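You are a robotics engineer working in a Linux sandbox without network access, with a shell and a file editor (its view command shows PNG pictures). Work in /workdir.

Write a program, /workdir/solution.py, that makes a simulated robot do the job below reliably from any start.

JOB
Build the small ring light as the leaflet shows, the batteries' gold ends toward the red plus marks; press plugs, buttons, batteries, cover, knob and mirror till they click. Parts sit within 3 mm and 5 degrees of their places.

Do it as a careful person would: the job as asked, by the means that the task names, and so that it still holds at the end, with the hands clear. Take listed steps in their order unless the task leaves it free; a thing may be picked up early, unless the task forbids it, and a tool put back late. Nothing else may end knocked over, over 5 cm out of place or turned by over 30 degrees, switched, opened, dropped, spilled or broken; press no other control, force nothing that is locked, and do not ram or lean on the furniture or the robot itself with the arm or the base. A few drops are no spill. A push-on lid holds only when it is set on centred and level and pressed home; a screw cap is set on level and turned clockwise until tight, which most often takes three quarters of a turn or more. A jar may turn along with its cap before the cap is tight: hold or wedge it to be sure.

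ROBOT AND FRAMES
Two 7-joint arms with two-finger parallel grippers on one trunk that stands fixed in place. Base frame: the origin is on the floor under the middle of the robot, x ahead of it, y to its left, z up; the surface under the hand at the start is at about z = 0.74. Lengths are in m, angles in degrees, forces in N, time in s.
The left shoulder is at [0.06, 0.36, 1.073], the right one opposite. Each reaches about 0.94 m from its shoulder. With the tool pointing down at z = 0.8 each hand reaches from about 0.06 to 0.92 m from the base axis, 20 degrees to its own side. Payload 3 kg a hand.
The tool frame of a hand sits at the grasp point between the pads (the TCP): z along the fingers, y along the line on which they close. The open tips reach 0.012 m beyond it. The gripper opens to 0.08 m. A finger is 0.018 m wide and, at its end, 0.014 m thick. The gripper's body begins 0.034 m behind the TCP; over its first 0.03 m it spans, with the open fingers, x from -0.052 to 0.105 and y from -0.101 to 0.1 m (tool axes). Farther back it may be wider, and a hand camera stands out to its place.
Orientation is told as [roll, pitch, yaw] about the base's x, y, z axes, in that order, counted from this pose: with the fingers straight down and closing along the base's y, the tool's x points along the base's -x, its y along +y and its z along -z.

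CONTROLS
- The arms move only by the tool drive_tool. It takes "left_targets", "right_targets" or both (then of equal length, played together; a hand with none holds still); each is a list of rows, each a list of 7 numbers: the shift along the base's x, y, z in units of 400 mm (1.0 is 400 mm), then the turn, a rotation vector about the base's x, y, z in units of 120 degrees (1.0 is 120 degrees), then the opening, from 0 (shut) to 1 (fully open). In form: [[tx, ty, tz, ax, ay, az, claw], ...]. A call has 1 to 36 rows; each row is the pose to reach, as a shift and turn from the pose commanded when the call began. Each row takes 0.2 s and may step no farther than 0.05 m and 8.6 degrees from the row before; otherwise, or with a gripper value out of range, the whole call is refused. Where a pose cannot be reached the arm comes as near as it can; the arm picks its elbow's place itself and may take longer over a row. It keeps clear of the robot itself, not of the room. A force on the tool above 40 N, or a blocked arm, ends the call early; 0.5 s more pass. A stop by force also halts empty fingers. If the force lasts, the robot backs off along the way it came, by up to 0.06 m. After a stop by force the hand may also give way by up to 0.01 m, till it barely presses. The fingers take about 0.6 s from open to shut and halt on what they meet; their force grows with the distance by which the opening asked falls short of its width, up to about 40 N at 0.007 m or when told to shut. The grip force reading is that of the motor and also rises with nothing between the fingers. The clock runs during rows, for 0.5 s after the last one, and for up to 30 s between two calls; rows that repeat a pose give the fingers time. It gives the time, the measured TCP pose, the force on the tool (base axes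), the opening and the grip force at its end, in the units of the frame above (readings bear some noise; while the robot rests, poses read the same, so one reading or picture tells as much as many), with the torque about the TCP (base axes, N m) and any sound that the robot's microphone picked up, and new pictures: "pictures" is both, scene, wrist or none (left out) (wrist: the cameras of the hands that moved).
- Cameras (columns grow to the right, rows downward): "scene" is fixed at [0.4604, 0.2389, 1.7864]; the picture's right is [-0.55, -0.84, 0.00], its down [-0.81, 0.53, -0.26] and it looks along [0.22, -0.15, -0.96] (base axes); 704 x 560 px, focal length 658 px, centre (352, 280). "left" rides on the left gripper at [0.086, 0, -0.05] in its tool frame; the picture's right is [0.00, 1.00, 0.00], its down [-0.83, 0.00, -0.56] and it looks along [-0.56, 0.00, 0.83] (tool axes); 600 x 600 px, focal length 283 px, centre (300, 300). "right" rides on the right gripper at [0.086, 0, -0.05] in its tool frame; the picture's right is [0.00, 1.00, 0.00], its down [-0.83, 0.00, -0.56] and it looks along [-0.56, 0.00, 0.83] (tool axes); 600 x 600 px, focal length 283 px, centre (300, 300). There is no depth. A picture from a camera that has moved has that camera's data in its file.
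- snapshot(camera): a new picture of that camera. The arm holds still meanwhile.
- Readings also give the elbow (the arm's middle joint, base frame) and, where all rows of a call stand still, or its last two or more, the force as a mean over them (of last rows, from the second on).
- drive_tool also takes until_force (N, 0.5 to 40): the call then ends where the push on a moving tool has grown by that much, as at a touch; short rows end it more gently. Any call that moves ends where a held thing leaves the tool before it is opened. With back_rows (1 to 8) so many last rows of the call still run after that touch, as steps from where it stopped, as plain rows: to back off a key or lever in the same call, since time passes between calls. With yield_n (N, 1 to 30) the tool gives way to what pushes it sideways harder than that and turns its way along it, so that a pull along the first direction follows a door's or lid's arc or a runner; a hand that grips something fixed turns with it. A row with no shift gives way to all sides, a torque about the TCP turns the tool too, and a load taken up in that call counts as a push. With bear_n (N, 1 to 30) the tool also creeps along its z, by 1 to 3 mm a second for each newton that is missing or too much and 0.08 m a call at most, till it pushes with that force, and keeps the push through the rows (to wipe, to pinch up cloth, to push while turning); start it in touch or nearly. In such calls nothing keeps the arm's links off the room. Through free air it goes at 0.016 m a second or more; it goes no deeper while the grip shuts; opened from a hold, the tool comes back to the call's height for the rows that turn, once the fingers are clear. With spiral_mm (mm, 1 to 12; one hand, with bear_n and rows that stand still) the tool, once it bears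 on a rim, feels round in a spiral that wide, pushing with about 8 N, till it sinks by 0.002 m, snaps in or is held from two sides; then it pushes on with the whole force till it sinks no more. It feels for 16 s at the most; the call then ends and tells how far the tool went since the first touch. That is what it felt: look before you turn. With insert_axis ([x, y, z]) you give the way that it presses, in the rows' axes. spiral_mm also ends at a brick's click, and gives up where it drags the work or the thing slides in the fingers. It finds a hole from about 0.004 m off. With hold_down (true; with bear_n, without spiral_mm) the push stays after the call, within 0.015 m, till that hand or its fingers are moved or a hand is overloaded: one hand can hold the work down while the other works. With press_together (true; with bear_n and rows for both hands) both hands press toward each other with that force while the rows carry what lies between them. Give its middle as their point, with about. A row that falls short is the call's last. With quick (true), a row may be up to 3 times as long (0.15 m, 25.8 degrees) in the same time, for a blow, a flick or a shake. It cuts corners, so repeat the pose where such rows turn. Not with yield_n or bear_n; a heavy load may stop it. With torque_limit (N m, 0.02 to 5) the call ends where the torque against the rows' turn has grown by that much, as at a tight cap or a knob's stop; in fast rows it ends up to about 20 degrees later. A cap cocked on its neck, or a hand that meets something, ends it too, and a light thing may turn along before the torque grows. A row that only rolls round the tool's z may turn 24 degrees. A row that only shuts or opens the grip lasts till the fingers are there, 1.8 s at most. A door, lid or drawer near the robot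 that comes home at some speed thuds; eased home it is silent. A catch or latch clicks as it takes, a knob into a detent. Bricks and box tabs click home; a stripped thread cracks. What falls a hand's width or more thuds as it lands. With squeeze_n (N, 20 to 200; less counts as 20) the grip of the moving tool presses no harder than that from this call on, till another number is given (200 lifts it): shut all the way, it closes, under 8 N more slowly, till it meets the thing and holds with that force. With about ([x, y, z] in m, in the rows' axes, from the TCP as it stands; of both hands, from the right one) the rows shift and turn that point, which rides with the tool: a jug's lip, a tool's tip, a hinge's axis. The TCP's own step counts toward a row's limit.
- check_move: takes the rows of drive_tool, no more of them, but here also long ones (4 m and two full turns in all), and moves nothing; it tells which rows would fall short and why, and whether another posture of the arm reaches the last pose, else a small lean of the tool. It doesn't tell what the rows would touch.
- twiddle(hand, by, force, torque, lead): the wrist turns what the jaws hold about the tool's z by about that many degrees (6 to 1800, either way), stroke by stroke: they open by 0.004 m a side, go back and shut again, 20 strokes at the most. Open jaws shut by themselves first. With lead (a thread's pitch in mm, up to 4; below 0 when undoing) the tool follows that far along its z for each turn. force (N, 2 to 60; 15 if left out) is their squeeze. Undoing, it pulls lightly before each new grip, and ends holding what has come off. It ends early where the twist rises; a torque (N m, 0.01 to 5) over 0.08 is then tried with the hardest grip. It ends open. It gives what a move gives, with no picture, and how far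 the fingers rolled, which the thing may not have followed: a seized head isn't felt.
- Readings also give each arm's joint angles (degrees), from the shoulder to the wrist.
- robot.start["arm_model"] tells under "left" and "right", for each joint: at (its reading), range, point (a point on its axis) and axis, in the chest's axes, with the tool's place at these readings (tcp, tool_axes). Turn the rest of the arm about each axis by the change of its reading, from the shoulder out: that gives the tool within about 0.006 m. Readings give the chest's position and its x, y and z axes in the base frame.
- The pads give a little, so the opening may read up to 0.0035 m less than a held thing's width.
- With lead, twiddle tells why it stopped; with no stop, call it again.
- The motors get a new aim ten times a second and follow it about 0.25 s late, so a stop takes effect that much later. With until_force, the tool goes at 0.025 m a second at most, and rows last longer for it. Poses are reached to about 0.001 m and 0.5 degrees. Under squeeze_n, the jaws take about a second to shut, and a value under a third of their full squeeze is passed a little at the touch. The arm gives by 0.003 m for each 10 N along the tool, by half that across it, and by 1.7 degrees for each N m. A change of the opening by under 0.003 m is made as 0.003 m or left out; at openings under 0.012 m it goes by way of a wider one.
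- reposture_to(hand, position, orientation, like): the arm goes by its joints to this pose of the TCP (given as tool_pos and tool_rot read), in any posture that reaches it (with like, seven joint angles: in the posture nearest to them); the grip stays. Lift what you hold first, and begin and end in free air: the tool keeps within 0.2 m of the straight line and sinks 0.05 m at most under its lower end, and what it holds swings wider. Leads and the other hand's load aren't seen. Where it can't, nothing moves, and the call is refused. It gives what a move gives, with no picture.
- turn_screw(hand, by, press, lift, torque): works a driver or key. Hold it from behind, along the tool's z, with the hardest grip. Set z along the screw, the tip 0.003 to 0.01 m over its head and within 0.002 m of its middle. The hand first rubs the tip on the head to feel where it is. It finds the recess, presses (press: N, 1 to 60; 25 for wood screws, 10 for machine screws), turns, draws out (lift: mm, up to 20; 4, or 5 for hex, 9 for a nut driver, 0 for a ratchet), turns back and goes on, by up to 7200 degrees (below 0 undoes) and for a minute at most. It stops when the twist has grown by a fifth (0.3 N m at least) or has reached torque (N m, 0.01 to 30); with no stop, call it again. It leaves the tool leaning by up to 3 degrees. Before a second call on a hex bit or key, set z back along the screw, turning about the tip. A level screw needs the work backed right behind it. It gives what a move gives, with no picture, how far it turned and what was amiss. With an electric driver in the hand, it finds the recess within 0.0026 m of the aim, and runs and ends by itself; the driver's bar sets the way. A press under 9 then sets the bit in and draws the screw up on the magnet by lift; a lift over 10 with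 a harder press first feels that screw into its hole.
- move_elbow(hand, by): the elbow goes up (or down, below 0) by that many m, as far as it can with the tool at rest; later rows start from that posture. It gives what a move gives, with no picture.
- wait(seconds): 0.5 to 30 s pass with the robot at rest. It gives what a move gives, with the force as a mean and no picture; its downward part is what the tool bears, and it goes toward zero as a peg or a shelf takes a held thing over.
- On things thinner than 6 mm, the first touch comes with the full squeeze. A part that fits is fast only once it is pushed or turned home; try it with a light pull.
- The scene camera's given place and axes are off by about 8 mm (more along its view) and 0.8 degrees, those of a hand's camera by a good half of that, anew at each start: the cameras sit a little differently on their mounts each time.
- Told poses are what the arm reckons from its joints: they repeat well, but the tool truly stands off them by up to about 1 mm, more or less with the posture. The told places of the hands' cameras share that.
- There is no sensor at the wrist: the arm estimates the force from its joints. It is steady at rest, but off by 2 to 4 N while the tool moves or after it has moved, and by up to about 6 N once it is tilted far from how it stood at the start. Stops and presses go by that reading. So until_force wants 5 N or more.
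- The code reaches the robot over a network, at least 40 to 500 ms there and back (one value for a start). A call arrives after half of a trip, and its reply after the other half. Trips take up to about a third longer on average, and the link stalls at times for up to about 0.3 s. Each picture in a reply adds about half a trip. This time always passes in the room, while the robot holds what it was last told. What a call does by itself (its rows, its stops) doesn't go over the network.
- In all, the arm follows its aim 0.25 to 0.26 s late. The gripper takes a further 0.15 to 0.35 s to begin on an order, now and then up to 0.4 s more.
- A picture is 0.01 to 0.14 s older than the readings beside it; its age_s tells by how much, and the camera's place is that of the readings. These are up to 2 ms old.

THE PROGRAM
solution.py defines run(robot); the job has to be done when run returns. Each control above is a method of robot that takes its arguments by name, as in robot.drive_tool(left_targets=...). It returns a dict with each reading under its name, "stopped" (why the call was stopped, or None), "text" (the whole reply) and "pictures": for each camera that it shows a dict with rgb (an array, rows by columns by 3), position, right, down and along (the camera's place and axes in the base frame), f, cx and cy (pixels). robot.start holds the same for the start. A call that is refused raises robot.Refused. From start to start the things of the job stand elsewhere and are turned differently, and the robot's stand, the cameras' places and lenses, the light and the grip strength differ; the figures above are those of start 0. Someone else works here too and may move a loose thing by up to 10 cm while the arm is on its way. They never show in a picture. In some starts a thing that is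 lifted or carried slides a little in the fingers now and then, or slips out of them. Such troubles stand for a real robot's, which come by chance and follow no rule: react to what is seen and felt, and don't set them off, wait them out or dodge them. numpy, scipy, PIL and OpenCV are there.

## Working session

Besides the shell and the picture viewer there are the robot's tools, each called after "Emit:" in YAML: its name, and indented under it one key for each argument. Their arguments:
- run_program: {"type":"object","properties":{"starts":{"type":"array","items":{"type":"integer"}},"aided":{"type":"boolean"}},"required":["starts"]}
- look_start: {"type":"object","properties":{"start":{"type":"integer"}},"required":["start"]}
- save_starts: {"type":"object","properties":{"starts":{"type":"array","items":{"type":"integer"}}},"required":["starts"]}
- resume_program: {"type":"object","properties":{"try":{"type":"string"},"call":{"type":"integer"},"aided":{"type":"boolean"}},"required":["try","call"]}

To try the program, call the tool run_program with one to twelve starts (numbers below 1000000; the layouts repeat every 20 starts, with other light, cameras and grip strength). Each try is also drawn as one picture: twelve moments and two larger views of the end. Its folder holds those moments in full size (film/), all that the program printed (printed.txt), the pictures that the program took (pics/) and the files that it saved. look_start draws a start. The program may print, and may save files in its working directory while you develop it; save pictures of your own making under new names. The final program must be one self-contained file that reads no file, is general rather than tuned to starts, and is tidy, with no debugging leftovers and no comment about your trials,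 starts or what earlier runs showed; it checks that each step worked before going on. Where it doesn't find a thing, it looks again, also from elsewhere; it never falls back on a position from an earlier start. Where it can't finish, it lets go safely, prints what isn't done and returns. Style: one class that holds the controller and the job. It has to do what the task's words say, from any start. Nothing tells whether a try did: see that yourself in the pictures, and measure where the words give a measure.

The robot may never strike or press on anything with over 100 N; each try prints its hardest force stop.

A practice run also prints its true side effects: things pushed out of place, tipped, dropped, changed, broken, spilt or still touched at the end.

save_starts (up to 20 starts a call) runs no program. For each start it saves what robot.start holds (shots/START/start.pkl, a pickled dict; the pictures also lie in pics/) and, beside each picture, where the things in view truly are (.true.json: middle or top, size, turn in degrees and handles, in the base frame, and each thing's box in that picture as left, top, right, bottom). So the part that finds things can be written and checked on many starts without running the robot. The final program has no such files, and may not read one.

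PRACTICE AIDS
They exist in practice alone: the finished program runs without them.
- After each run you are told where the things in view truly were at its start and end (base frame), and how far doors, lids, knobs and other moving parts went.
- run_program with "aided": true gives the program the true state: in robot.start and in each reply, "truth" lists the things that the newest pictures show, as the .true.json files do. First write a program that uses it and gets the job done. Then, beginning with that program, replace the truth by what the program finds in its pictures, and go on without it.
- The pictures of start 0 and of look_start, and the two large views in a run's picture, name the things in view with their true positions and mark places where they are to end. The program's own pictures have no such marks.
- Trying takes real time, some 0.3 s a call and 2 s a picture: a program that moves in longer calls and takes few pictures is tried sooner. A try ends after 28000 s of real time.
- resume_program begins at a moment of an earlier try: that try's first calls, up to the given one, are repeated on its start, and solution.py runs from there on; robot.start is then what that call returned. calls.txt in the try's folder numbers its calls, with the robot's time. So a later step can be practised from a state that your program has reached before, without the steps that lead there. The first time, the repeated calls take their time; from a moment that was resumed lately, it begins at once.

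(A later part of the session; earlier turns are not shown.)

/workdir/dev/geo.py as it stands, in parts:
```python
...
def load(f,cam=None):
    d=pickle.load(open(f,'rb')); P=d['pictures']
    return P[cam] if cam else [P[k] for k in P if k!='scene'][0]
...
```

View /workdir/start0/pics/000_scene.png

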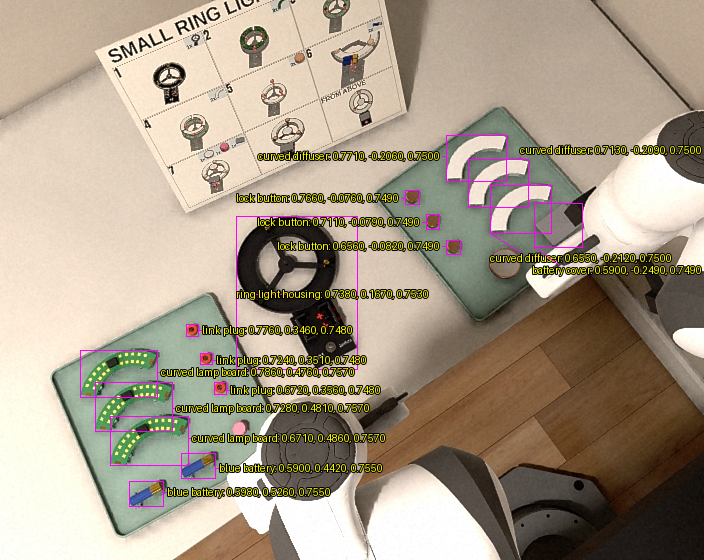

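```bash
cd /workdir; cat solution.py | tail -60 | head -5; python3 - <<'E'
import pickle,cv2,numpy as np
ims=[]
for s in (20,26):
  for n in ('left_s0','left_s1','right_s1'):
    d=pickle.load(open(f'runs/009_start{s}/{n}.pkl','rb')); h=n.split('_')[0]
    ims.append(cv2.resize(d['pictures'][h]['rgb'][::-1,::-1,::-1],(500,500),interpolation=3))
cv2.imwrite('tmp/v.png',np.vstack([np.hstack(ims[:3]),np.hstack(ims[3:])]))
print(d.keys()); print(d['text'])
E
```

```text
            guess = guess - np.linalg.solve(weighted @ slope + np.diag(spread ** -2),
                                            weighted @ error + guess * spread ** -2)
        return guess

    def fit(self, views, kind, frame, spread, hiders=(), reaches=(6, 3, 2, 1.5), axes=np.eye(3)):
dict_keys(['stopped', 'text', 'time_s', 'left_tool_pos', 'left_tool_rot', 'left_ft_force', 'left_mean force', 'left_wrist_torque', 'left_finger_gap', 'left_finger_force', 'left_joint angles', 'left_elbow', 'right_tool_pos', 'right_tool_rot', 'right_ft_force', 'right_mean force', 'right_wrist_torque', 'right_finger_gap', 'right_finger_force', 'right_joint angles', 'right_elbow', "right joints allow a turn about the tool's z of", 'chest position', 'chest axes', 'truth', 'pictures'])
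time_s: 30.2
left_tool_pos: [0.4201, 0.3993, 1.0202]
left_tool_rot: [0.1, 0.0, 0.1]
left_ft_force: [-1.2, 1.0, 0.3]
left_mean force: [-1.35, 0.73, 0.26]
left_wrist_torque: [-0.29, -0.02, -0.01]
left_finger_gap: 0.08
left_finger_force: 0.1
left_joint angles: [4.6, -30.0, -10.9, 155.9, -6.8, 53.8, -0.8]
left_elbow: [-0.0261, 0.383, 1.3869]
right_tool_pos: [0.6217, -0.0533, 0.9799]
right_tool_rot: [0.1, -0.1, -0.1]
right_ft_force: [-0.9, 2.1, 0.2]
right_mean force: [-0.49, 2.29, 0.83]
right_wrist_torque: [-0.14, -0.12, -0.2]
right_finger_gap: 0.08
right_finger_force: 0.0
right_joint angles: [19.4, 21.2, 10.1, 104.1, -4.4, 55.0, 31.6]
right_elbow: [0.2339, -0.2828, 1.3381]
right joints allow a turn about the tool's z of: [90.0, -270.0]
chest position: [0.0, -0.0001, 1.0732]
chest axes: [[1.0, 0.0, 0.0001], [0.0, 1.0, 0.0], [-0.0001, 0.0, 1.0]]
```

View /workdir/tmp/v.png

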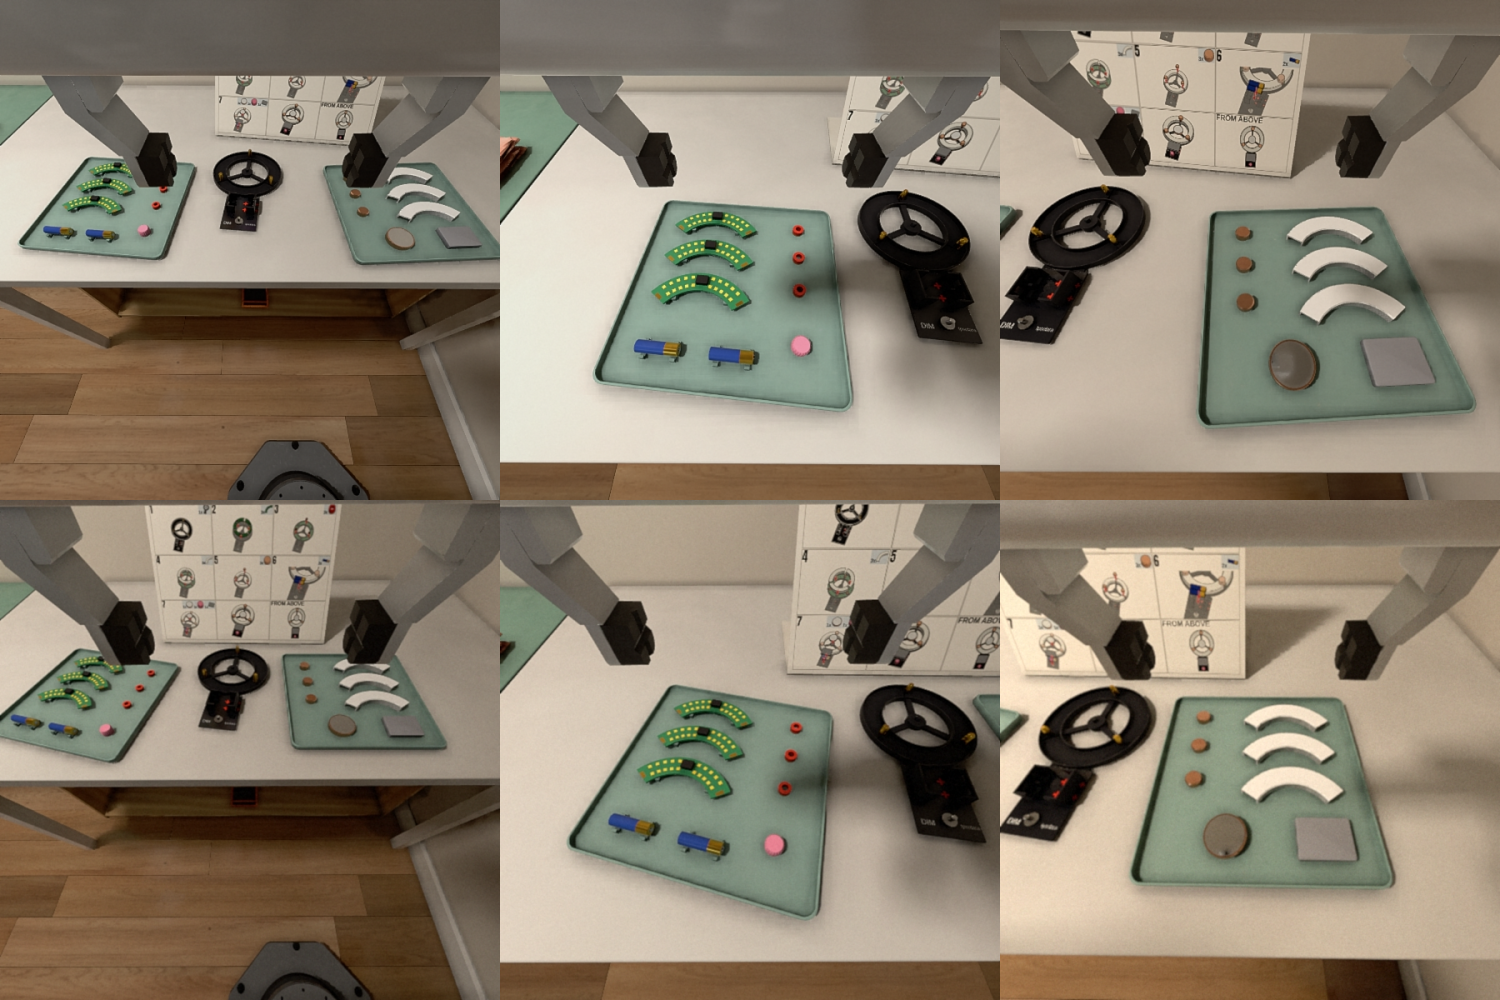

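```bash
cd /workdir; python3 - <<'E'
import cv2,numpy as np
a=cv2.imread('tmp/w0.png'); print(a.shape)
cv2.imwrite('tmp/v.png',np.vstack([a[:,:1200],np.hstack([a[:,1200:],a[:,:400]*0])]))
E
python3 - <<'E'
import json
for s in (0,6,9,3,7):
    for t in json.load(open(f'/workdir/shots/{s}/pics/000_scene.true.json'))['things']:
        if any(k in t['name'] for k in ('housing','leaf','tray','sheet','card')): print(s,t)
E
tail -30 runs/009_start26/printed.txt; ls runs/009_start26
```

```text
(250, 2000, 3)
0 {'name': 'ring light housing', 'centre': [0.738, 0.167, 0.753], 'size': [0.166, 0.259, 0.027], 'yaw': -96.0, 'tilt': 0, 'foot_top_z': [0.74, 0.767], 'box': [236, 216, 357, 369]}
6 {'name': 'ring light housing', 'centre': [0.732, 0.196, 0.753], 'size': [0.166, 0.259, 0.027], 'yaw': -98.0, 'tilt': 0, 'foot_top_z': [0.74, 0.767], 'box': [255, 205, 424, 312]}
9 {'name': 'ring light housing', 'centre': [0.697, 0.166, 0.753], 'size': [0.166, 0.259, 0.027], 'yaw': -91.0, 'tilt': 0, 'foot_top_z': [0.74, 0.767], 'box': [304, 266, 454, 333]}
3 {'name': 'ring light housing', 'centre': [0.711, 0.003, 0.753], 'size': [0.166, 0.259, 0.027], 'yaw': -73.0, 'tilt': 0, 'foot_top_z': [0.74, 0.767], 'box': [260, 244, 432, 319]}
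7 {'name': 'ring light housing', 'centre': [0.758, -0.039, 0.753], 'size': [0.166, 0.259, 0.027], 'yaw': 97.0, 'tilt': 0, 'foot_top_z': [0.74, 0.767], 'box': [303, 224, 407, 377]}
left_s2 [ 0.48 -0.43 -0.3  -0.06  0.    0.1 ]
left_c0 [-0.4  -0.37  0.2   0.25  0.    0.  ]
left_c1 [ 0.16 -0.12 -0.1  -0.15  0.2  -0.2 ]
left_c2 [-0.12 -0.11 -0.1   0.05  0.    0.  ]
left_c3 [ 0.04 -0.31 -0.1   0.05  0.    0.2 ]
left_c4 [-0.16 -0.05 -0.3   0.05  0.1   0.2 ]
right_s2 [-0.04  0.01 -0.2   0.03  0.1   0.1 ]
right_c0 [-0.69 -0.22  0.2  -0.15 -0.1   0.  ]
right_c1 [ 0.05 -0.32 -0.4   0.15 -0.2  -0.  ]
right_c2 [-0.33  0.16  0.1  -0.05 -0.1   0.  ]
right_c3 [ 0.04  0.28  0.   -0.15  0.2  -0.2 ]
right_c4 [ 0.05 -0.1   0.    0.05 -0.1  -0.1 ]
calls.txt
film
film.png
left_c0.pkl
left_c1.pkl
left_c2.pkl
left_c3.pkl
left_c4.pkl
left_s0.pkl
left_s1.pkl
left_s2.pkl
pics
printed.txt
right_c0.pkl
right_c1.pkl
right_c2.pkl
right_c3.pkl
right_c4.pkl
right_s0.pkl
right_s1.pkl
right_s2.pkl
solution.py
```

View /workdir/tmp/v.png

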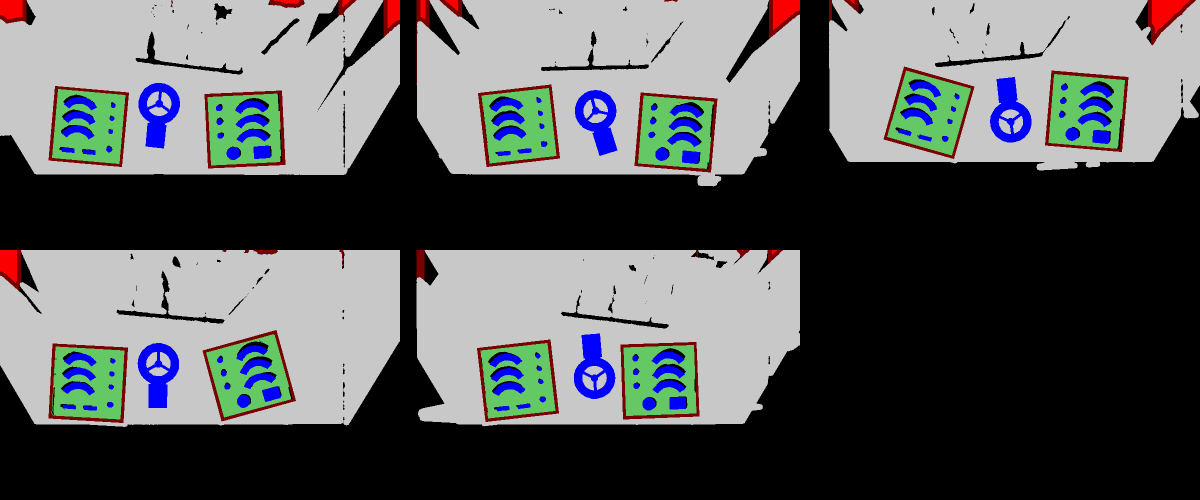

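```bash
cd /workdir; wc runs/00[5-8]_start11/printed.txt; grep -n -i -A14 "plug0" runs/007_start11/printed.txt | head -60 | cut -c1-220; sed -n 1,200p dev/e6.py | head -90
```

```text
   10   220  1226 runs/005_start11/printed.txt
   67  1302  7306 runs/006_start11/printed.txt
  262  3378 18075 runs/007_start11/printed.txt
  184  2453 12347 runs/008_start11/printed.txt
  523  7353 38954 total
13:plug0 grip t 68.9 z 0.7596 cmd 0.7595 F [-1.6, 1.9, 0.7] gap 0.0158  {}
14:plug0 over t 73.3 z 0.7848 cmd 0.785 F [-2.3, 0.3, 1.2] gap 0.0158  {}
15:plug0 touch t 75.7 z 0.7717 cmd 0.7717 F [-0.7, 0.0, 1.6] gap 0.0158 stop {'stopped in row 9 (left hand)': "the force on the tool changed by as much as was asked; the commanded pose now lies on the row's line, as far 
16-    t 76.9 z 0.7712 cmd 0.7707 F [-1.1, 0.1, 2.9] gap 0.0158  {}
17-    t 78.2 z 0.7707 cmd 0.7697 F [-0.9, 0.2, 3.5] gap 0.0158  {}
18-    t 79.4 z 0.77 cmd 0.7687 F [-1.4, 0.6, 4.5] gap 0.0158  {}
19-    t 80.7 z 0.7698 cmd 0.7677 F [-1.9, 1.0, 5.8] gap 0.0158  {}
20-    t 81.9 z 0.7695 cmd 0.7667 F [-2.5, 1.4, 7.3] gap 0.0158  {}
21-    t 83.1 z 0.7691 cmd 0.7657 F [-3.5, 1.8, 9.2] gap 0.0158  {}
22-    t 84.4 z 0.769 cmd 0.7647 F [-3.6, 2.1, 9.8] gap 0.0158  {}
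23-    t 85.6 z 0.7678 cmd 0.7637 F [-4.4, 2.2, 9.8] gap 0.0158  {}
24-    t 86.9 z 0.7674 cmd 0.7627 F [-5.2, 2.7, 10.8] gap 0.0158  {}
25-    t 88.1 z 0.7669 cmd 0.7617 F [-6.2, 3.2, 12.3] gap 0.0158  {}
26-    t 89.4 z 0.7667 cmd 0.7607 F [-6.6, 3.5, 12.9] gap 0.0158  {}
27-    t 90.6 z 0.7632 cmd 0.7597 F [-2.4, 2.5, 7.0] gap 0.0158  {'heard': 'snap'}
28-    t 91.8 z 0.7632 cmd 0.7587 F [-4.8, 2.5, 8.6] gap 0.0158  {}
29-    t 93.1 z 0.7632 cmd 0.7577 F [-1.7, 1.2, 9.3] gap 0.0158  {}
def Rz(a): return Rot.from_euler('z',a,degrees=True).as_matrix()
def run(robot):
    b=B(robot)
    C=np.array([0.57131,-0.00987,0]); Y=11.17
    OFF={'left':np.array([.15,.08,0])*1e-3,'right':np.array([.5,-.1,0])*1e-3}
    def H(x,y,a=0): return C+Rz(Y+a)@[x/1e3,y/1e3,0]
    def up(h,z): b.go(h,[*b.cmd[h][0][:2],z],quiet=True)
    YW={h:b.last[h+'_tool_rot'][2] for h in('left','right')}
    def to(h,p,z,yaw,o=None,**k):
        q=np.r_[p[:2],z]-OFF[h]
        if abs(yaw-YW[h])>150: b.go(h,(q+b.cmd[h][0])/2,ori(0,0,(yaw+YW[h])/2),o,quiet=True)
        b.go(h,q,ori(0,0,yaw),o,quiet=True,**k); YW[h]=yaw
        assert 'out of reach' not in b.last['text'],b.last['text']
    def line(h,tag):
        L=b.last; ex={k:v for k,v in L.items() if not k.startswith(('left_','right_','chest')) and 'joints allow' not in k and k not in('pictures','text','stopped','time_s','truth','stops so far')}
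        print(tag,'t',L['time_s'],'z',L[h+'_tool_pos'][2],'cmd',round(b.cmd[h][0][2],4),'F',L[h+'_ft_force'],'gap',L[h+'_finger_gap'],'stop' if L['stopped'] else '',ex)
    def pick(h,p,z,yaw,o,name):
        to(h,p,0.80,yaw,o,hold=2); b.go(h,hold=0,pictures='wrist',quiet=True); b.save(name+'_0',h)
        to(h,p,z,yaw,hold=2); b.go(h,o=0,hold=3,quiet=True); line(h,name+' grip'); up(h,0.80)
    def place(h,p,z0,yaw,o,name,fmax,n=40,dz=.001):
        to(h,p,0.80,yaw,hold=3,pictures='wrist'); b.save(name+'_1',h)
        to(h,p,z0,yaw,hold=2); line(h,name+' over'); f0=b.last[h+'_ft_force'][2]
        for i in range(n):
            if b.last[h+'_ft_force'][2]-f0>fmax: break
            b.go(h,b.cmd[h][0]-[0,0,dz],hold=2,quiet=True); line(h,'   ')
            if 'heard' in b.last: fmax=min(fmax,b.last[h+'_ft_force'][2]-f0+4)
        z=b.last[h+'_tool_pos'][2]
        b.go(h,[*b.cmd[h][0][:2],z],hold=1,quiet=True,pictures='wrist'); b.save(name+'_2',h); line(h,'   ease')
        b.go(h,o=o,hold=2,quiet=True); up(h,0.80); b.go(h,hold=1,pictures='wrist',quiet=True); b.save(name+'_3',h)
    h='right'
    for i,(x,y,a,s,t) in enumerate([(0.46748,-0.3393,-2.77,60,0),(0.52542,-0.3421,-2.77,180,-90),(0.5833,-0.3449,-2.77,-60,90)]):
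        if i==0: continue
        pick(h,np.array([x,y,0])+Rz(a)@[.0662,0,0],0.7625,a+t,.47,f'diff{i}')
        place(h,H(66.2,0,s),0.772,Y+s+t,.42,f'diff{i}',6)
    for i,(x,y,s,t) in enumerate([(0.53627,-0.21218,0,0),(0.59129,-0.21488,120,120),(0.64649,-0.21774,-120,-120)]):
        pick(h,np.array([x,y,0]),0.759,0,.42,f'button{i}')
        place(h,H(66,0,s),0.783,Y+s-t,.36,f'button{i}',28)
    b.go(h,[0.45,-0.4,1.0],ori(),quiet=True); YW[h]=0; h='left'
    pick(h,np.array([0.43291,0.25339,0]),0.7645,-93.84,.32,'batt0')
    place(h,H(-103,0),0.778,Y-90,.23,'batt0',25)
    pick(h,np.array([0.43863,0.338,0]),0.7645,-93.84,.32,'batt1')
    place(h,H(-121,0),0.781,Y-90,.23,'batt1',3)
    b.go(h,o=0,hold=2,quiet=True)
    place(h,H(-121,0),0.784,Y-90,0,'batt1p',25)
    b.go(h,[0.45,0.4,1.0],ori(),quiet=True); YW[h]=0; h='right'
    pick(h,np.array([0.46087,-0.25657,0]),0.759,0,.8,'mirror')
    place(h,H(0,0),0.777,Y,.72,'mirror',28)
    b.go(h,[0.45,-0.4,1.0],ori(),quiet=True); YW[h]=0; h='left'
    pick(h,np.array([0.44632,0.17353,0]),0.761,0,.42,'knob')
    place(h,H(-156.1,0),0.778,Y,.36,'knob',28)
    b.go(h,[0.45,0.4,1.0],ori(),quiet=True); YW[h]=0; h='right'
    pick(h,np.array([0.45321,-0.37157,0]),0.759,-2.83,1,'cover')
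    place(h,H(-112,0),0.783,Y,.92,'cover',30)
    b.go(h,[0.45,-0.4,1.0],ori(),quiet=True)
```

```bash
cd /workdir; sed -n 1,12p runs/007_start11/printed.txt | cut -c1-130; echo; cut -c1-110 runs/008_start11/printed.txt | sed 's/gap 0.0/g/; s/  {}//; s/ t [0-9.]* z / /; s/cmd //' | awk 'NR<=184' | tr -s ' ' | paste - - | cut -c1-170; head -c 1500 runs/008_start11/calls.txt
```

```text
board0 grip t 7.7 z 0.7681 cmd 0.7685 F [-2.0, -0.1, 1.6] gap 0.0152  {}
board0 over t 13.2 z 0.7718 cmd 0.772 F [-1.9, 0.9, 0.3] gap 0.0152  {}
board0 touch t 15.3 z 0.7631 cmd 0.7631 F [-2.4, 0.3, 1.4] gap 0.0152 stop {'stopped in row 7 (left hand)': "the force on the tool
   ease t 16.3 z 0.7631 cmd 0.7631 F [-2.4, 0.2, 1.5] gap 0.0152  {}
board1 grip t 27.0 z 0.7688 cmd 0.7685 F [-1.3, 0.3, 1.4] gap 0.0149  {}
board1 over t 34.6 z 0.7723 cmd 0.772 F [-1.9, 1.2, -0.5] gap 0.0149  {}
board1 touch t 36.7 z 0.7616 cmd 0.7616 F [-1.5, 0.2, 2.0] gap 0.0149 stop {'stopped in row 7 (left hand)': "the force on the tool
   ease t 37.8 z 0.7616 cmd 0.7616 F [-1.5, 0.2, 2.0] gap 0.0149  {}
board2 grip t 50.5 z 0.7688 cmd 0.7685 F [-1.1, 1.5, 0.8] gap 0.0149  {}
board2 over t 55.6 z 0.772 cmd 0.772 F [-1.1, 0.9, 0.9] gap 0.0149  {}
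board2 touch t 57.9 z 0.7619 cmd 0.7619 F [-0.7, 2.2, 0.0] gap 0.0149 stop {'stopped in row 9 (left hand)': "the force on the tool
   ease t 59.0 z 0.7619 cmd 0.7619 F [-0.5, 2.4, 0.2] gap 0.0149  {}

diff1 grip 0.7628 0.7625 F [-0.7, -1.0, 0.6] g248	diff1 over 0.7723 0.772 F [-0.1, -2.2, 0.2] g248
 0.7711 0.771 F [0.6, -1.9, 0.2] g248	 0.7701 0.77 F [0.7, -0.8, 0.8] g248
 0.7694 0.769 F [1.2, -0.4, 0.1] g248	 0.7681 0.768 F [-0.1, -0.9, 0.4] g248
 0.7671 0.767 F [0.2, -1.1, 1.2] g248	 0.7664 0.766 F [0.0, -0.4, 2.4] g248
 0.7663 0.765 F [-0.1, -0.9, 4.0] g248	 0.7662 0.764 F [-0.4, -1.5, 5.9] g248
 0.7662 0.763 F [-0.5, -1.4, 7.6] g248	 ease 0.7664 0.7662 F [0.7, -0.5, 1.6] g248
diff2 grip 0.7626 0.7625 F [-0.2, -0.7, 0.1] g248	diff2 over 0.7724 0.772 F [1.1, -1.0, -0.1] g248
 0.7713 0.771 F [0.3, -2.5, 0.2] g248	 0.7706 0.77 F [-0.8, -1.9, 0.3] g248
 0.7696 0.769 F [-0.3, -0.8, 0.3] g248	 0.7685 0.768 F [0.3, -0.9, 0.4] g248
 0.7674 0.767 F [0.1, -1.4, -0.1] g248	 0.7666 0.766 F [-0.5, -1.4, 0.9] g248
 0.7665 0.765 F [-0.6, -1.4, 3.1] g248	 0.7664 0.764 F [-0.9, -2.0, 5.3] g248
 0.7663 0.763 F [-2.0, -2.7, 7.5] g248	 ease 0.7666 0.7663 F [0.3, -2.0, 2.3] g248
button0 grip 0.7598 0.759 F [-0.1, -1.1, 0.2] g211	button0 over 0.7839 0.783 F [-0.3, -0.3, 0.6] g211
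 0.7825 0.782 F [0.3, -1.3, -0.4] g211	 0.7816 0.781 F [0.4, -0.8, 0.0] g211
 0.7806 0.78 F [-1.1, -1.4, 0.7] g211	 0.7801 0.779 F [-1.4, -1.5, 1.1] g211
 0.7789 0.778 F [0.2, -1.1, 0.7] g211	 0.7781 0.777 F [0.1, -1.4, 1.4] g211
 0.778 0.776 F [-0.9, -1.9, 4.4] g211	 0.7779 0.775 F [-1.9, -2.7, 6.6] g211
 0.7779 0.774 F [-1.9, -2.6, 6.5] g211	 0.7779 0.773 F [-2.7, -3.1, 8.5] g211
 0.7769 0.772 F [-3.6, -2.9, 9.7] g211 {'heard': 'snap'}	 0.7769 0.771 F [-3.6, -2.9, 11.3] g211
 0.7769 0.77 F [-4.2, -3.4, 13.3] g211	 0.7769 0.769 F [-5.1, -4.0, 15.2] g211
 ease 0.777 0.7769 F [0.2, -0.6, 1.4] g211	button1 grip 0.7592 0.759 F [1.3, -1.3, 0.9] g211
button1 over 0.7836 0.783 F [-0.3, -0.9, 1.0] g211	 0.7827 0.782 F [0.4, -0.9, 0.1] g211
 0.7816 0.781 F [0.3, -1.1, 0.2] g211	 0.7807 0.78 F [0.0, -1.3, 0.1] g211
 0.7802 0.779 F [-0.2, -1.7, 1.7] g211	 0.778 0.778 F [0.4, -1.0, 0.5] g211
 0.7776 0.777 F [-1.4, -1.3, 2.4] g211	 0.7776 0.776 F [-1.4, -1.2, 3.1] g211
 0.7775 0.775 F [-1.9, -1.7, 5.1] g211	 0.7775 0.774 F [-2.8, -2.5, 7.4] g211
 0.7773 0.773 F [-3.5, -3.3, 9.3] g211	 0.7767 0.772 F [-3.4, -3.9, 9.7] g211 {'heard': 'snap'}
 0.7767 0.771 F [-4.2, -4.4, 12.1] g211	 0.7767 0.77 F [-4.9, -5.2, 14.1] g211
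 ease 0.7767 0.7767 F [-0.7, -1.4, 1.4] g211	button2 grip 0.7593 0.759 F [-0.5, -1.8, -0.1] g211
button2 over 0.7833 0.783 F [0.6, -0.5, 0.2] g211	 0.7822 0.782 F [0.2, -1.3, 0.3] g211
 0.7813 0.781 F [1.0, -0.1, 0.6] g211	 0.7801 0.78 F [-0.2, -1.1, 0.6] g211
 0.7793 0.779 F [-0.2, 0.0, -0.4] g211	 0.7784 0.778 F [0.6, -1.0, -0.2] g211
 0.7775 0.777 F [-0.2, -0.9, 2.4] g211	 0.7775 0.776 F [-0.3, -1.1, 4.1] g211
 0.7774 0.775 F [-0.8, -1.2, 6.0] g211	 0.7773 0.774 F [0.1, -0.4, 7.5] g211
 0.7764 0.773 F [-0.7, -1.1, 7.6] g211 {'heard': 'snap'}	 0.7764 0.772 F [-2.9, -2.5, 10.4] g211
 0.7764 0.771 F [-3.7, -2.8, 12.7] g211	 ease 0.7765 0.7764 F [0.0, -0.3, 1.0] g211
batt0 grip 0.7644 0.7645 F [-1.4, 0.8, 1.7] g132	batt0 over 0.7776 0.778 F [-1.6, 1.3, 1.1] g132
 0.7766 0.777 F [-1.7, 1.8, 0.7] g132	 0.7761 0.776 F [-2.8, 1.8, 1.9] g132
 0.7749 0.775 F [-2.5, 2.5, 1.0] g132	 0.7739 0.774 F [-1.9, 2.0, 0.7] g132
 0.7728 0.773 F [-0.6, 2.0, 0.3] g132	 0.7722 0.772 F [-1.0, 2.0, 1.9] g132
 0.7718 0.771 F [-1.1, 2.0, 2.8] g132	 0.7707 0.77 F [-1.5, 2.2, 4.3] g132
 0.7704 0.769 F [-0.8, 3.0, 5.3] g132	 0.7702 0.768 F [-0.9, 3.3, 5.9] g132
 0.7686 0.767 F [-0.4, 3.4, 4.4] g132	 0.768 0.766 F [-0.4, 3.2, 6.3] g132
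 0.768 0.765 F [-1.4, 3.9, 9.5] g132	 0.7679 0.764 F [-2.0, 4.3, 11.9] g132
 0.7671 0.763 F [-2.0, 4.7, 12.7] g132 {'heard': 'snap'}	 0.7664 0.762 F [-1.8, 4.9, 13.1] g132
 0.7659 0.761 F [-1.8, 5.0, 13.7] g132	 0.7654 0.76 F [-2.2, 5.5, 15.5] g132
 0.7653 0.759 F [-2.5, 6.1, 16.7] g132	 0.7652 0.758 F [-3.2, 7.1, 19.4] g132
 ease 0.7653 0.7652 F [1.1, 2.5, 3.0] g132	batt1 grip 0.765 0.7645 F [-1.8, 0.9, 1.3] g132
batt1 over 0.7807 0.781 F [-2.3, 1.6, 0.7] g132	 0.7798 0.78 F [-1.7, 1.4, 0.6] g132
 0.7787 0.779 F [-3.0, 0.2, 0.4] g132	 0.7777 0.778 F [-3.2, 1.2, 1.3] g132
 0.7766 0.777 F [-2.6, 0.8, 0.8] g132	 0.7765 0.776 F [-2.6, 0.8, 3.2] g132
 0.7764 0.775 F [-3.1, 1.7, 6.1] g131	 ease 0.7765 0.7764 F [-2.5, 0.7, 1.4] g132
batt1p over 0.7841 0.784 F [-2.5, -0.2, 1.5] g	 0.7831 0.783 F [-2.6, -0.3, 1.7] g
 0.7826 0.782 F [-2.6, -0.8, 3.3] g	 0.7821 0.781 F [-3.0, -0.5, 5.1] g
 0.781 0.78 F [-2.7, 0.1, 5.7] g	 0.7806 0.779 F [-2.8, 0.7, 6.5] g
 0.7791 0.778 F [-2.9, 0.8, 4.8] g	 0.7784 0.777 F [-2.9, 1.1, 5.4] g
 0.7771 0.776 F [-2.9, 0.9, 5.1] g {'heard': 'snap'}	 0.7765 0.775 F [-2.7, 1.0, 4.8] g
 0.7764 0.774 F [-3.1, 1.4, 6.2] g	 0.7763 0.773 F [-3.8, 2.3, 8.8] g
 0.7762 0.772 F [-4.3, 3.0, 11.2] g	 ease 0.7766 0.7762 F [-2.1, -0.3, 1.8] g
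mirror grip 0.759 0.759 F [0.1, -1.2, 0.4] g491	mirror over 0.7773 0.777 F [-0.1, -1.1, 0.2] g491
 0.7763 0.776 F [0.2, -0.6, 0.3] g491	 0.7749 0.775 F [-0.2, -0.9, 0.8] g491
 0.7742 0.774 F [0.2, -0.8, 0.1] g491	 0.7732 0.773 F [0.6, -1.7, -0.1] g491
 0.772 0.772 F [0.7, -2.1, 0.1] g491	 0.7709 0.771 F [0.4, -1.7, 0.7] g491
 0.7699 0.77 F [-0.1, -1.6, 1.0] g491	 0.7691 0.769 F [0.0, -1.1, 1.0] g491
 0.7683 0.768 F [0.6, -1.0, 1.2] g491	 0.7683 0.767 F [0.1, -1.0, 3.1] g491
 0.7682 0.766 F [-0.6, -1.8, 5.3] g491	 0.7682 0.765 F [-1.5, -2.5, 7.4] g491
 0.7682 0.764 F [-2.4, -3.3, 9.5] g491	 0.7681 0.763 F [-3.3, -3.8, 11.9] g491
 0.7681 0.762 F [-4.1, -4.5, 14.0] g491	 0.768 0.761 F [-5.0, -5.1, 16.3] g491
 0.768 0.76 F [-5.7, -5.8, 18.4] g491	 0.7679 0.759 F [-6.5, -6.3, 20.3] g491
 0.7678 0.758 F [-6.3, -6.1, 20.1] g491	 0.7665 0.757 F [-7.4, -7.0, 21.0] g491 {'heard': 'snap'}
 0.7664 0.756 F [-8.1, -7.6, 22.9] g491	 0.7655 0.755 F [-8.1, -8.0, 23.8] g491
 0.7654 0.754 F [-6.8, -7.1, 24.4] g491	 0.7649 0.753 F [-6.4, -8.2, 24.9] g491
 0.7649 0.752 F [-7.5, -8.8, 26.4] g491	 ease 0.7649 0.7649 F [1.6, -0.8, 1.0] g491
knob grip 0.7606 0.761 F [-1.4, 0.4, 0.6] g202	knob over 0.777 0.778 F [-2.3, 0.9, 1.0] g202
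 0.7771 0.777 F [-2.4, 1.0, 1.0] g202	 0.7762 0.776 F [-2.6, 1.4, 1.4] g202
 0.7747 0.775 F [-2.4, 1.1, 0.6] g202	 0.774 0.774 F [-2.6, 0.5, 1.3] g202
 0.7737 0.773 F [-2.6, 0.1, 3.4] g202	 0.7715 0.772 F [-2.5, 0.8, 2.1] g202
 0.7706 0.771 F [-1.8, 0.4, 2.1] g202	 0.7695 0.77 F [-2.2, 0.9, 1.7] g202
 0.7688 0.769 F [-1.6, 1.0, 0.7] g202	 0.7679 0.768 F [-0.6, 1.0, 0.7] g202
 0.7679 0.767 F [-1.0, 1.1, 2.8] g202	 0.7679 0.766 F [-1.3, 1.6, 5.3] g202
 0.7678 0.765 F [-0.9, 0.8, 7.0] g202	 0.7678 0.764 F [-1.5, 1.4, 9.4] g202
 0.7677 0.763 F [-2.2, 2.0, 11.9] g202	 0.7677 0.762 F [-3.0, 2.9, 14.4] g202
 0.767 0.761 F [-4.1, 4.0, 15.0] g202 {'heard': 'snap'}	 0.767 0.76 F [-4.0, 4.0, 14.8] g202
 0.7669 0.759 F [-5.8, 6.8, 20.0] g202	 ease 0.7669 0.7669 F [-0.7, 2.0, 0.9] g202
cover grip 0.7592 0.759 F [-1.2, -1.0, 0.1] g634	cover over 0.7834 0.783 F [0.0, -0.7, 0.4] g632
 0.7822 0.782 F [-0.2, 0.0, 0.3] g632	 0.7812 0.781 F [0.3, -1.2, 0.0] g632
 0.7802 0.78 F [0.3, -1.7, 0.5] g632	 0.7797 0.779 F [-0.1, -1.8, 2.9] g632
 0.7796 0.778 F [-0.2, -1.9, 3.8] g632	 0.7791 0.777 F [-1.0, -2.4, 5.9] g632
 0.779 0.776 F [-2.2, -3.3, 8.7] g632	 0.7789 0.775 F [-2.9, -3.9, 11.4] g632
 0.7788 0.774 F [-3.7, -4.7, 13.8] g632	 0.7788 0.773 F [-3.7, -4.6, 13.8] g632
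 0.7778 0.772 F [-5.9, -3.1, 14.8] g632 {'heard': 'snap'}	 0.7778 0.771 F [-4.5, -4.5, 17.0] g632
 0.7777 0.77 F [-5.3, -5.3, 19.5] g632	 ease 0.7778 0.7777 F [-0.4, -1.0, 2.0] g632
1 1.2 s drive_tool
2 3.7 s drive_tool
3 4.5 s drive_tool
4 5.8 s drive_tool
5 7.7 s drive_tool
6 8.7 s drive_tool
7 11.9 s drive_tool
8 13.2 s drive_tool
9 15.3 s drive_tool
10 16.3 s drive_tool
11 18.0 s drive_tool
12 18.9 s drive_tool
13 19.9 s drive_tool
14 23.0 s drive_tool
15 23.9 s drive_tool
16 25.2 s drive_tool
17 27.0 s drive_tool
18 27.9 s drive_tool
19 33.3 s drive_tool
20 34.6 s drive_tool
21 36.7 s drive_tool
22 37.8 s drive_tool
23 39.3 s drive_tool
24 40.1 s drive_tool
25 41.2 s drive_tool
26 46.5 s drive_tool
27 47.4 s drive_tool
28 48.7 s drive_tool
29 50.5 s drive_tool
30 51.4 s drive_tool
31 54.2 s drive_tool
32 55.6 s drive_tool
33 57.9 s drive_tool
34 59.0 s drive_tool
35 60.7 s drive_tool
36 61.5 s drive_tool
37 62.6 s drive_tool
38 65.1 s drive_tool
39 65.9 s drive_tool
40 67.2 s drive_tool
41 68.9 s drive_tool
42 69.7 s drive_tool
43 72.0 s drive_tool
44 73.3 s drive_tool
45 75.7 s drive_tool
46 76.9 s drive_tool
47 78.2 s drive_tool
48 79.4 s drive_tool
49 80.7 s drive_tool
50 81.9 s drive_tool
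51 83.1 s drive_tool
52 84.4 s drive_tool
53 85.6 s drive_tool
54 86.9 s drive_tool
55 88.1 s drive_tool
56 89.4 s drive_tool
57 90.6 s drive_tool
58 91.8 s drive_tool
59 93.1 s drive_tool
60 94.3 s drive_tool
61 95.6 s drive_tool
62 96.8 s drive_tool
63 98.1 s drive_tool
64 99.3 s drive_tool
65 100.5 s drive_tool
66 101.6 s drive_tool
67 103.3 s drive_tool
68 104.3 s drive_tool
69 105.3 s drive_tool
70 107.2 s drive_tool
71 108.1 s drive_tool
72 109.4 s drive_
```

```bash
cd /workdir; df -h . | tail -1; du -sh runs; ls runs/009_start26/pics | head -5; cat runs/009_start26/pics/$(ls runs/009_start26/pics | grep json | head -1); echo; ls runs/008_start11 | tr '\n' ' '; grep -h "stop {" runs/007_start11/printed.txt | head -1 | cut -c80-600; grep -h "out of reach" runs/*/printed.txt | head -2 | cut -c1-500
```

```text
/dev/vda        252G  2.2G   80G   3% /
578M	runs
000_left.json
000_left.png
000_right.json
000_right.png
000_scene.json
{"position": [0.3852, 0.2629, 1.0587], "right": [0.0022, 1.0, 0.0015], "down": [0.8268, -0.0026, 0.5625], "along": [0.5625, 0.0, -0.8268], "f": 283.0, "cx": 300.0, "cy": 300.0, "age_s": 0.024}
batt0_0.pkl batt0_1.pkl batt0_2.pkl batt0_3.pkl batt1_0.pkl batt1_1.pkl batt1_2.pkl batt1_3.pkl batt1p_1.pkl batt1p_2.pkl batt1p_3.pkl button0_0.pkl button0_1.pkl button0_2.pkl button0_3.pkl button1_0.pkl button1_1.pkl button1_2.pkl button1_3.pkl button2_0.pkl button2_1.pkl button2_2.pkl button2_3.pkl calls.txt cover_0.pkl cover_1.pkl cover_2.pkl cover_3.pkl diff1_0.pkl diff1_1.pkl diff1_2.pkl diff1_3.pkl diff2_0.pkl diff2_1.pkl diff2_2.pkl diff2_3.pkl film film.png knob_0.pkl knob_1.pkl knob_2.pkl knob_3.pkl mirror_0.pkl mirror_1.pkl mirror_2.pkl mirror_3.pkl pics printed.txt solution.py opped in row 7 (left hand)': "the force on the tool changed by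 as much as was asked; the commanded pose now lies on the row's line, as far along as the tool got"}
10.0 left [0.8973, 0.1122, 0.9757] [-0.1, -22.1, -0.2] F [0.3, 0.0, -1.3] T [-0.02, -0.04, -0.01] gap 0.08 0.0 stop None {'left hand out of reach, approached as far as the arm can': 'row 5 (row 5: the arm is stretched; short by 0.013 m and 0.0 degrees)', "left joints allow a turn about the tool's z of": [230.0, -100.0]}
17.6 left [0.779, 0.1722, 0.8291] [-0.3, 17.3, -0.1] F [0.7, 0.2, -0.2] T [0.02, 0.04, 0.01] gap 0.08 0.0 stop None {'left hand out of reach, approached as far as the arm can': 'row 3 (row 3: the arm is stretched; short by 0.007 m and 3.0 degrees)', "left joints allow a turn about the tool's z of": [220.0, -110.0]}
```

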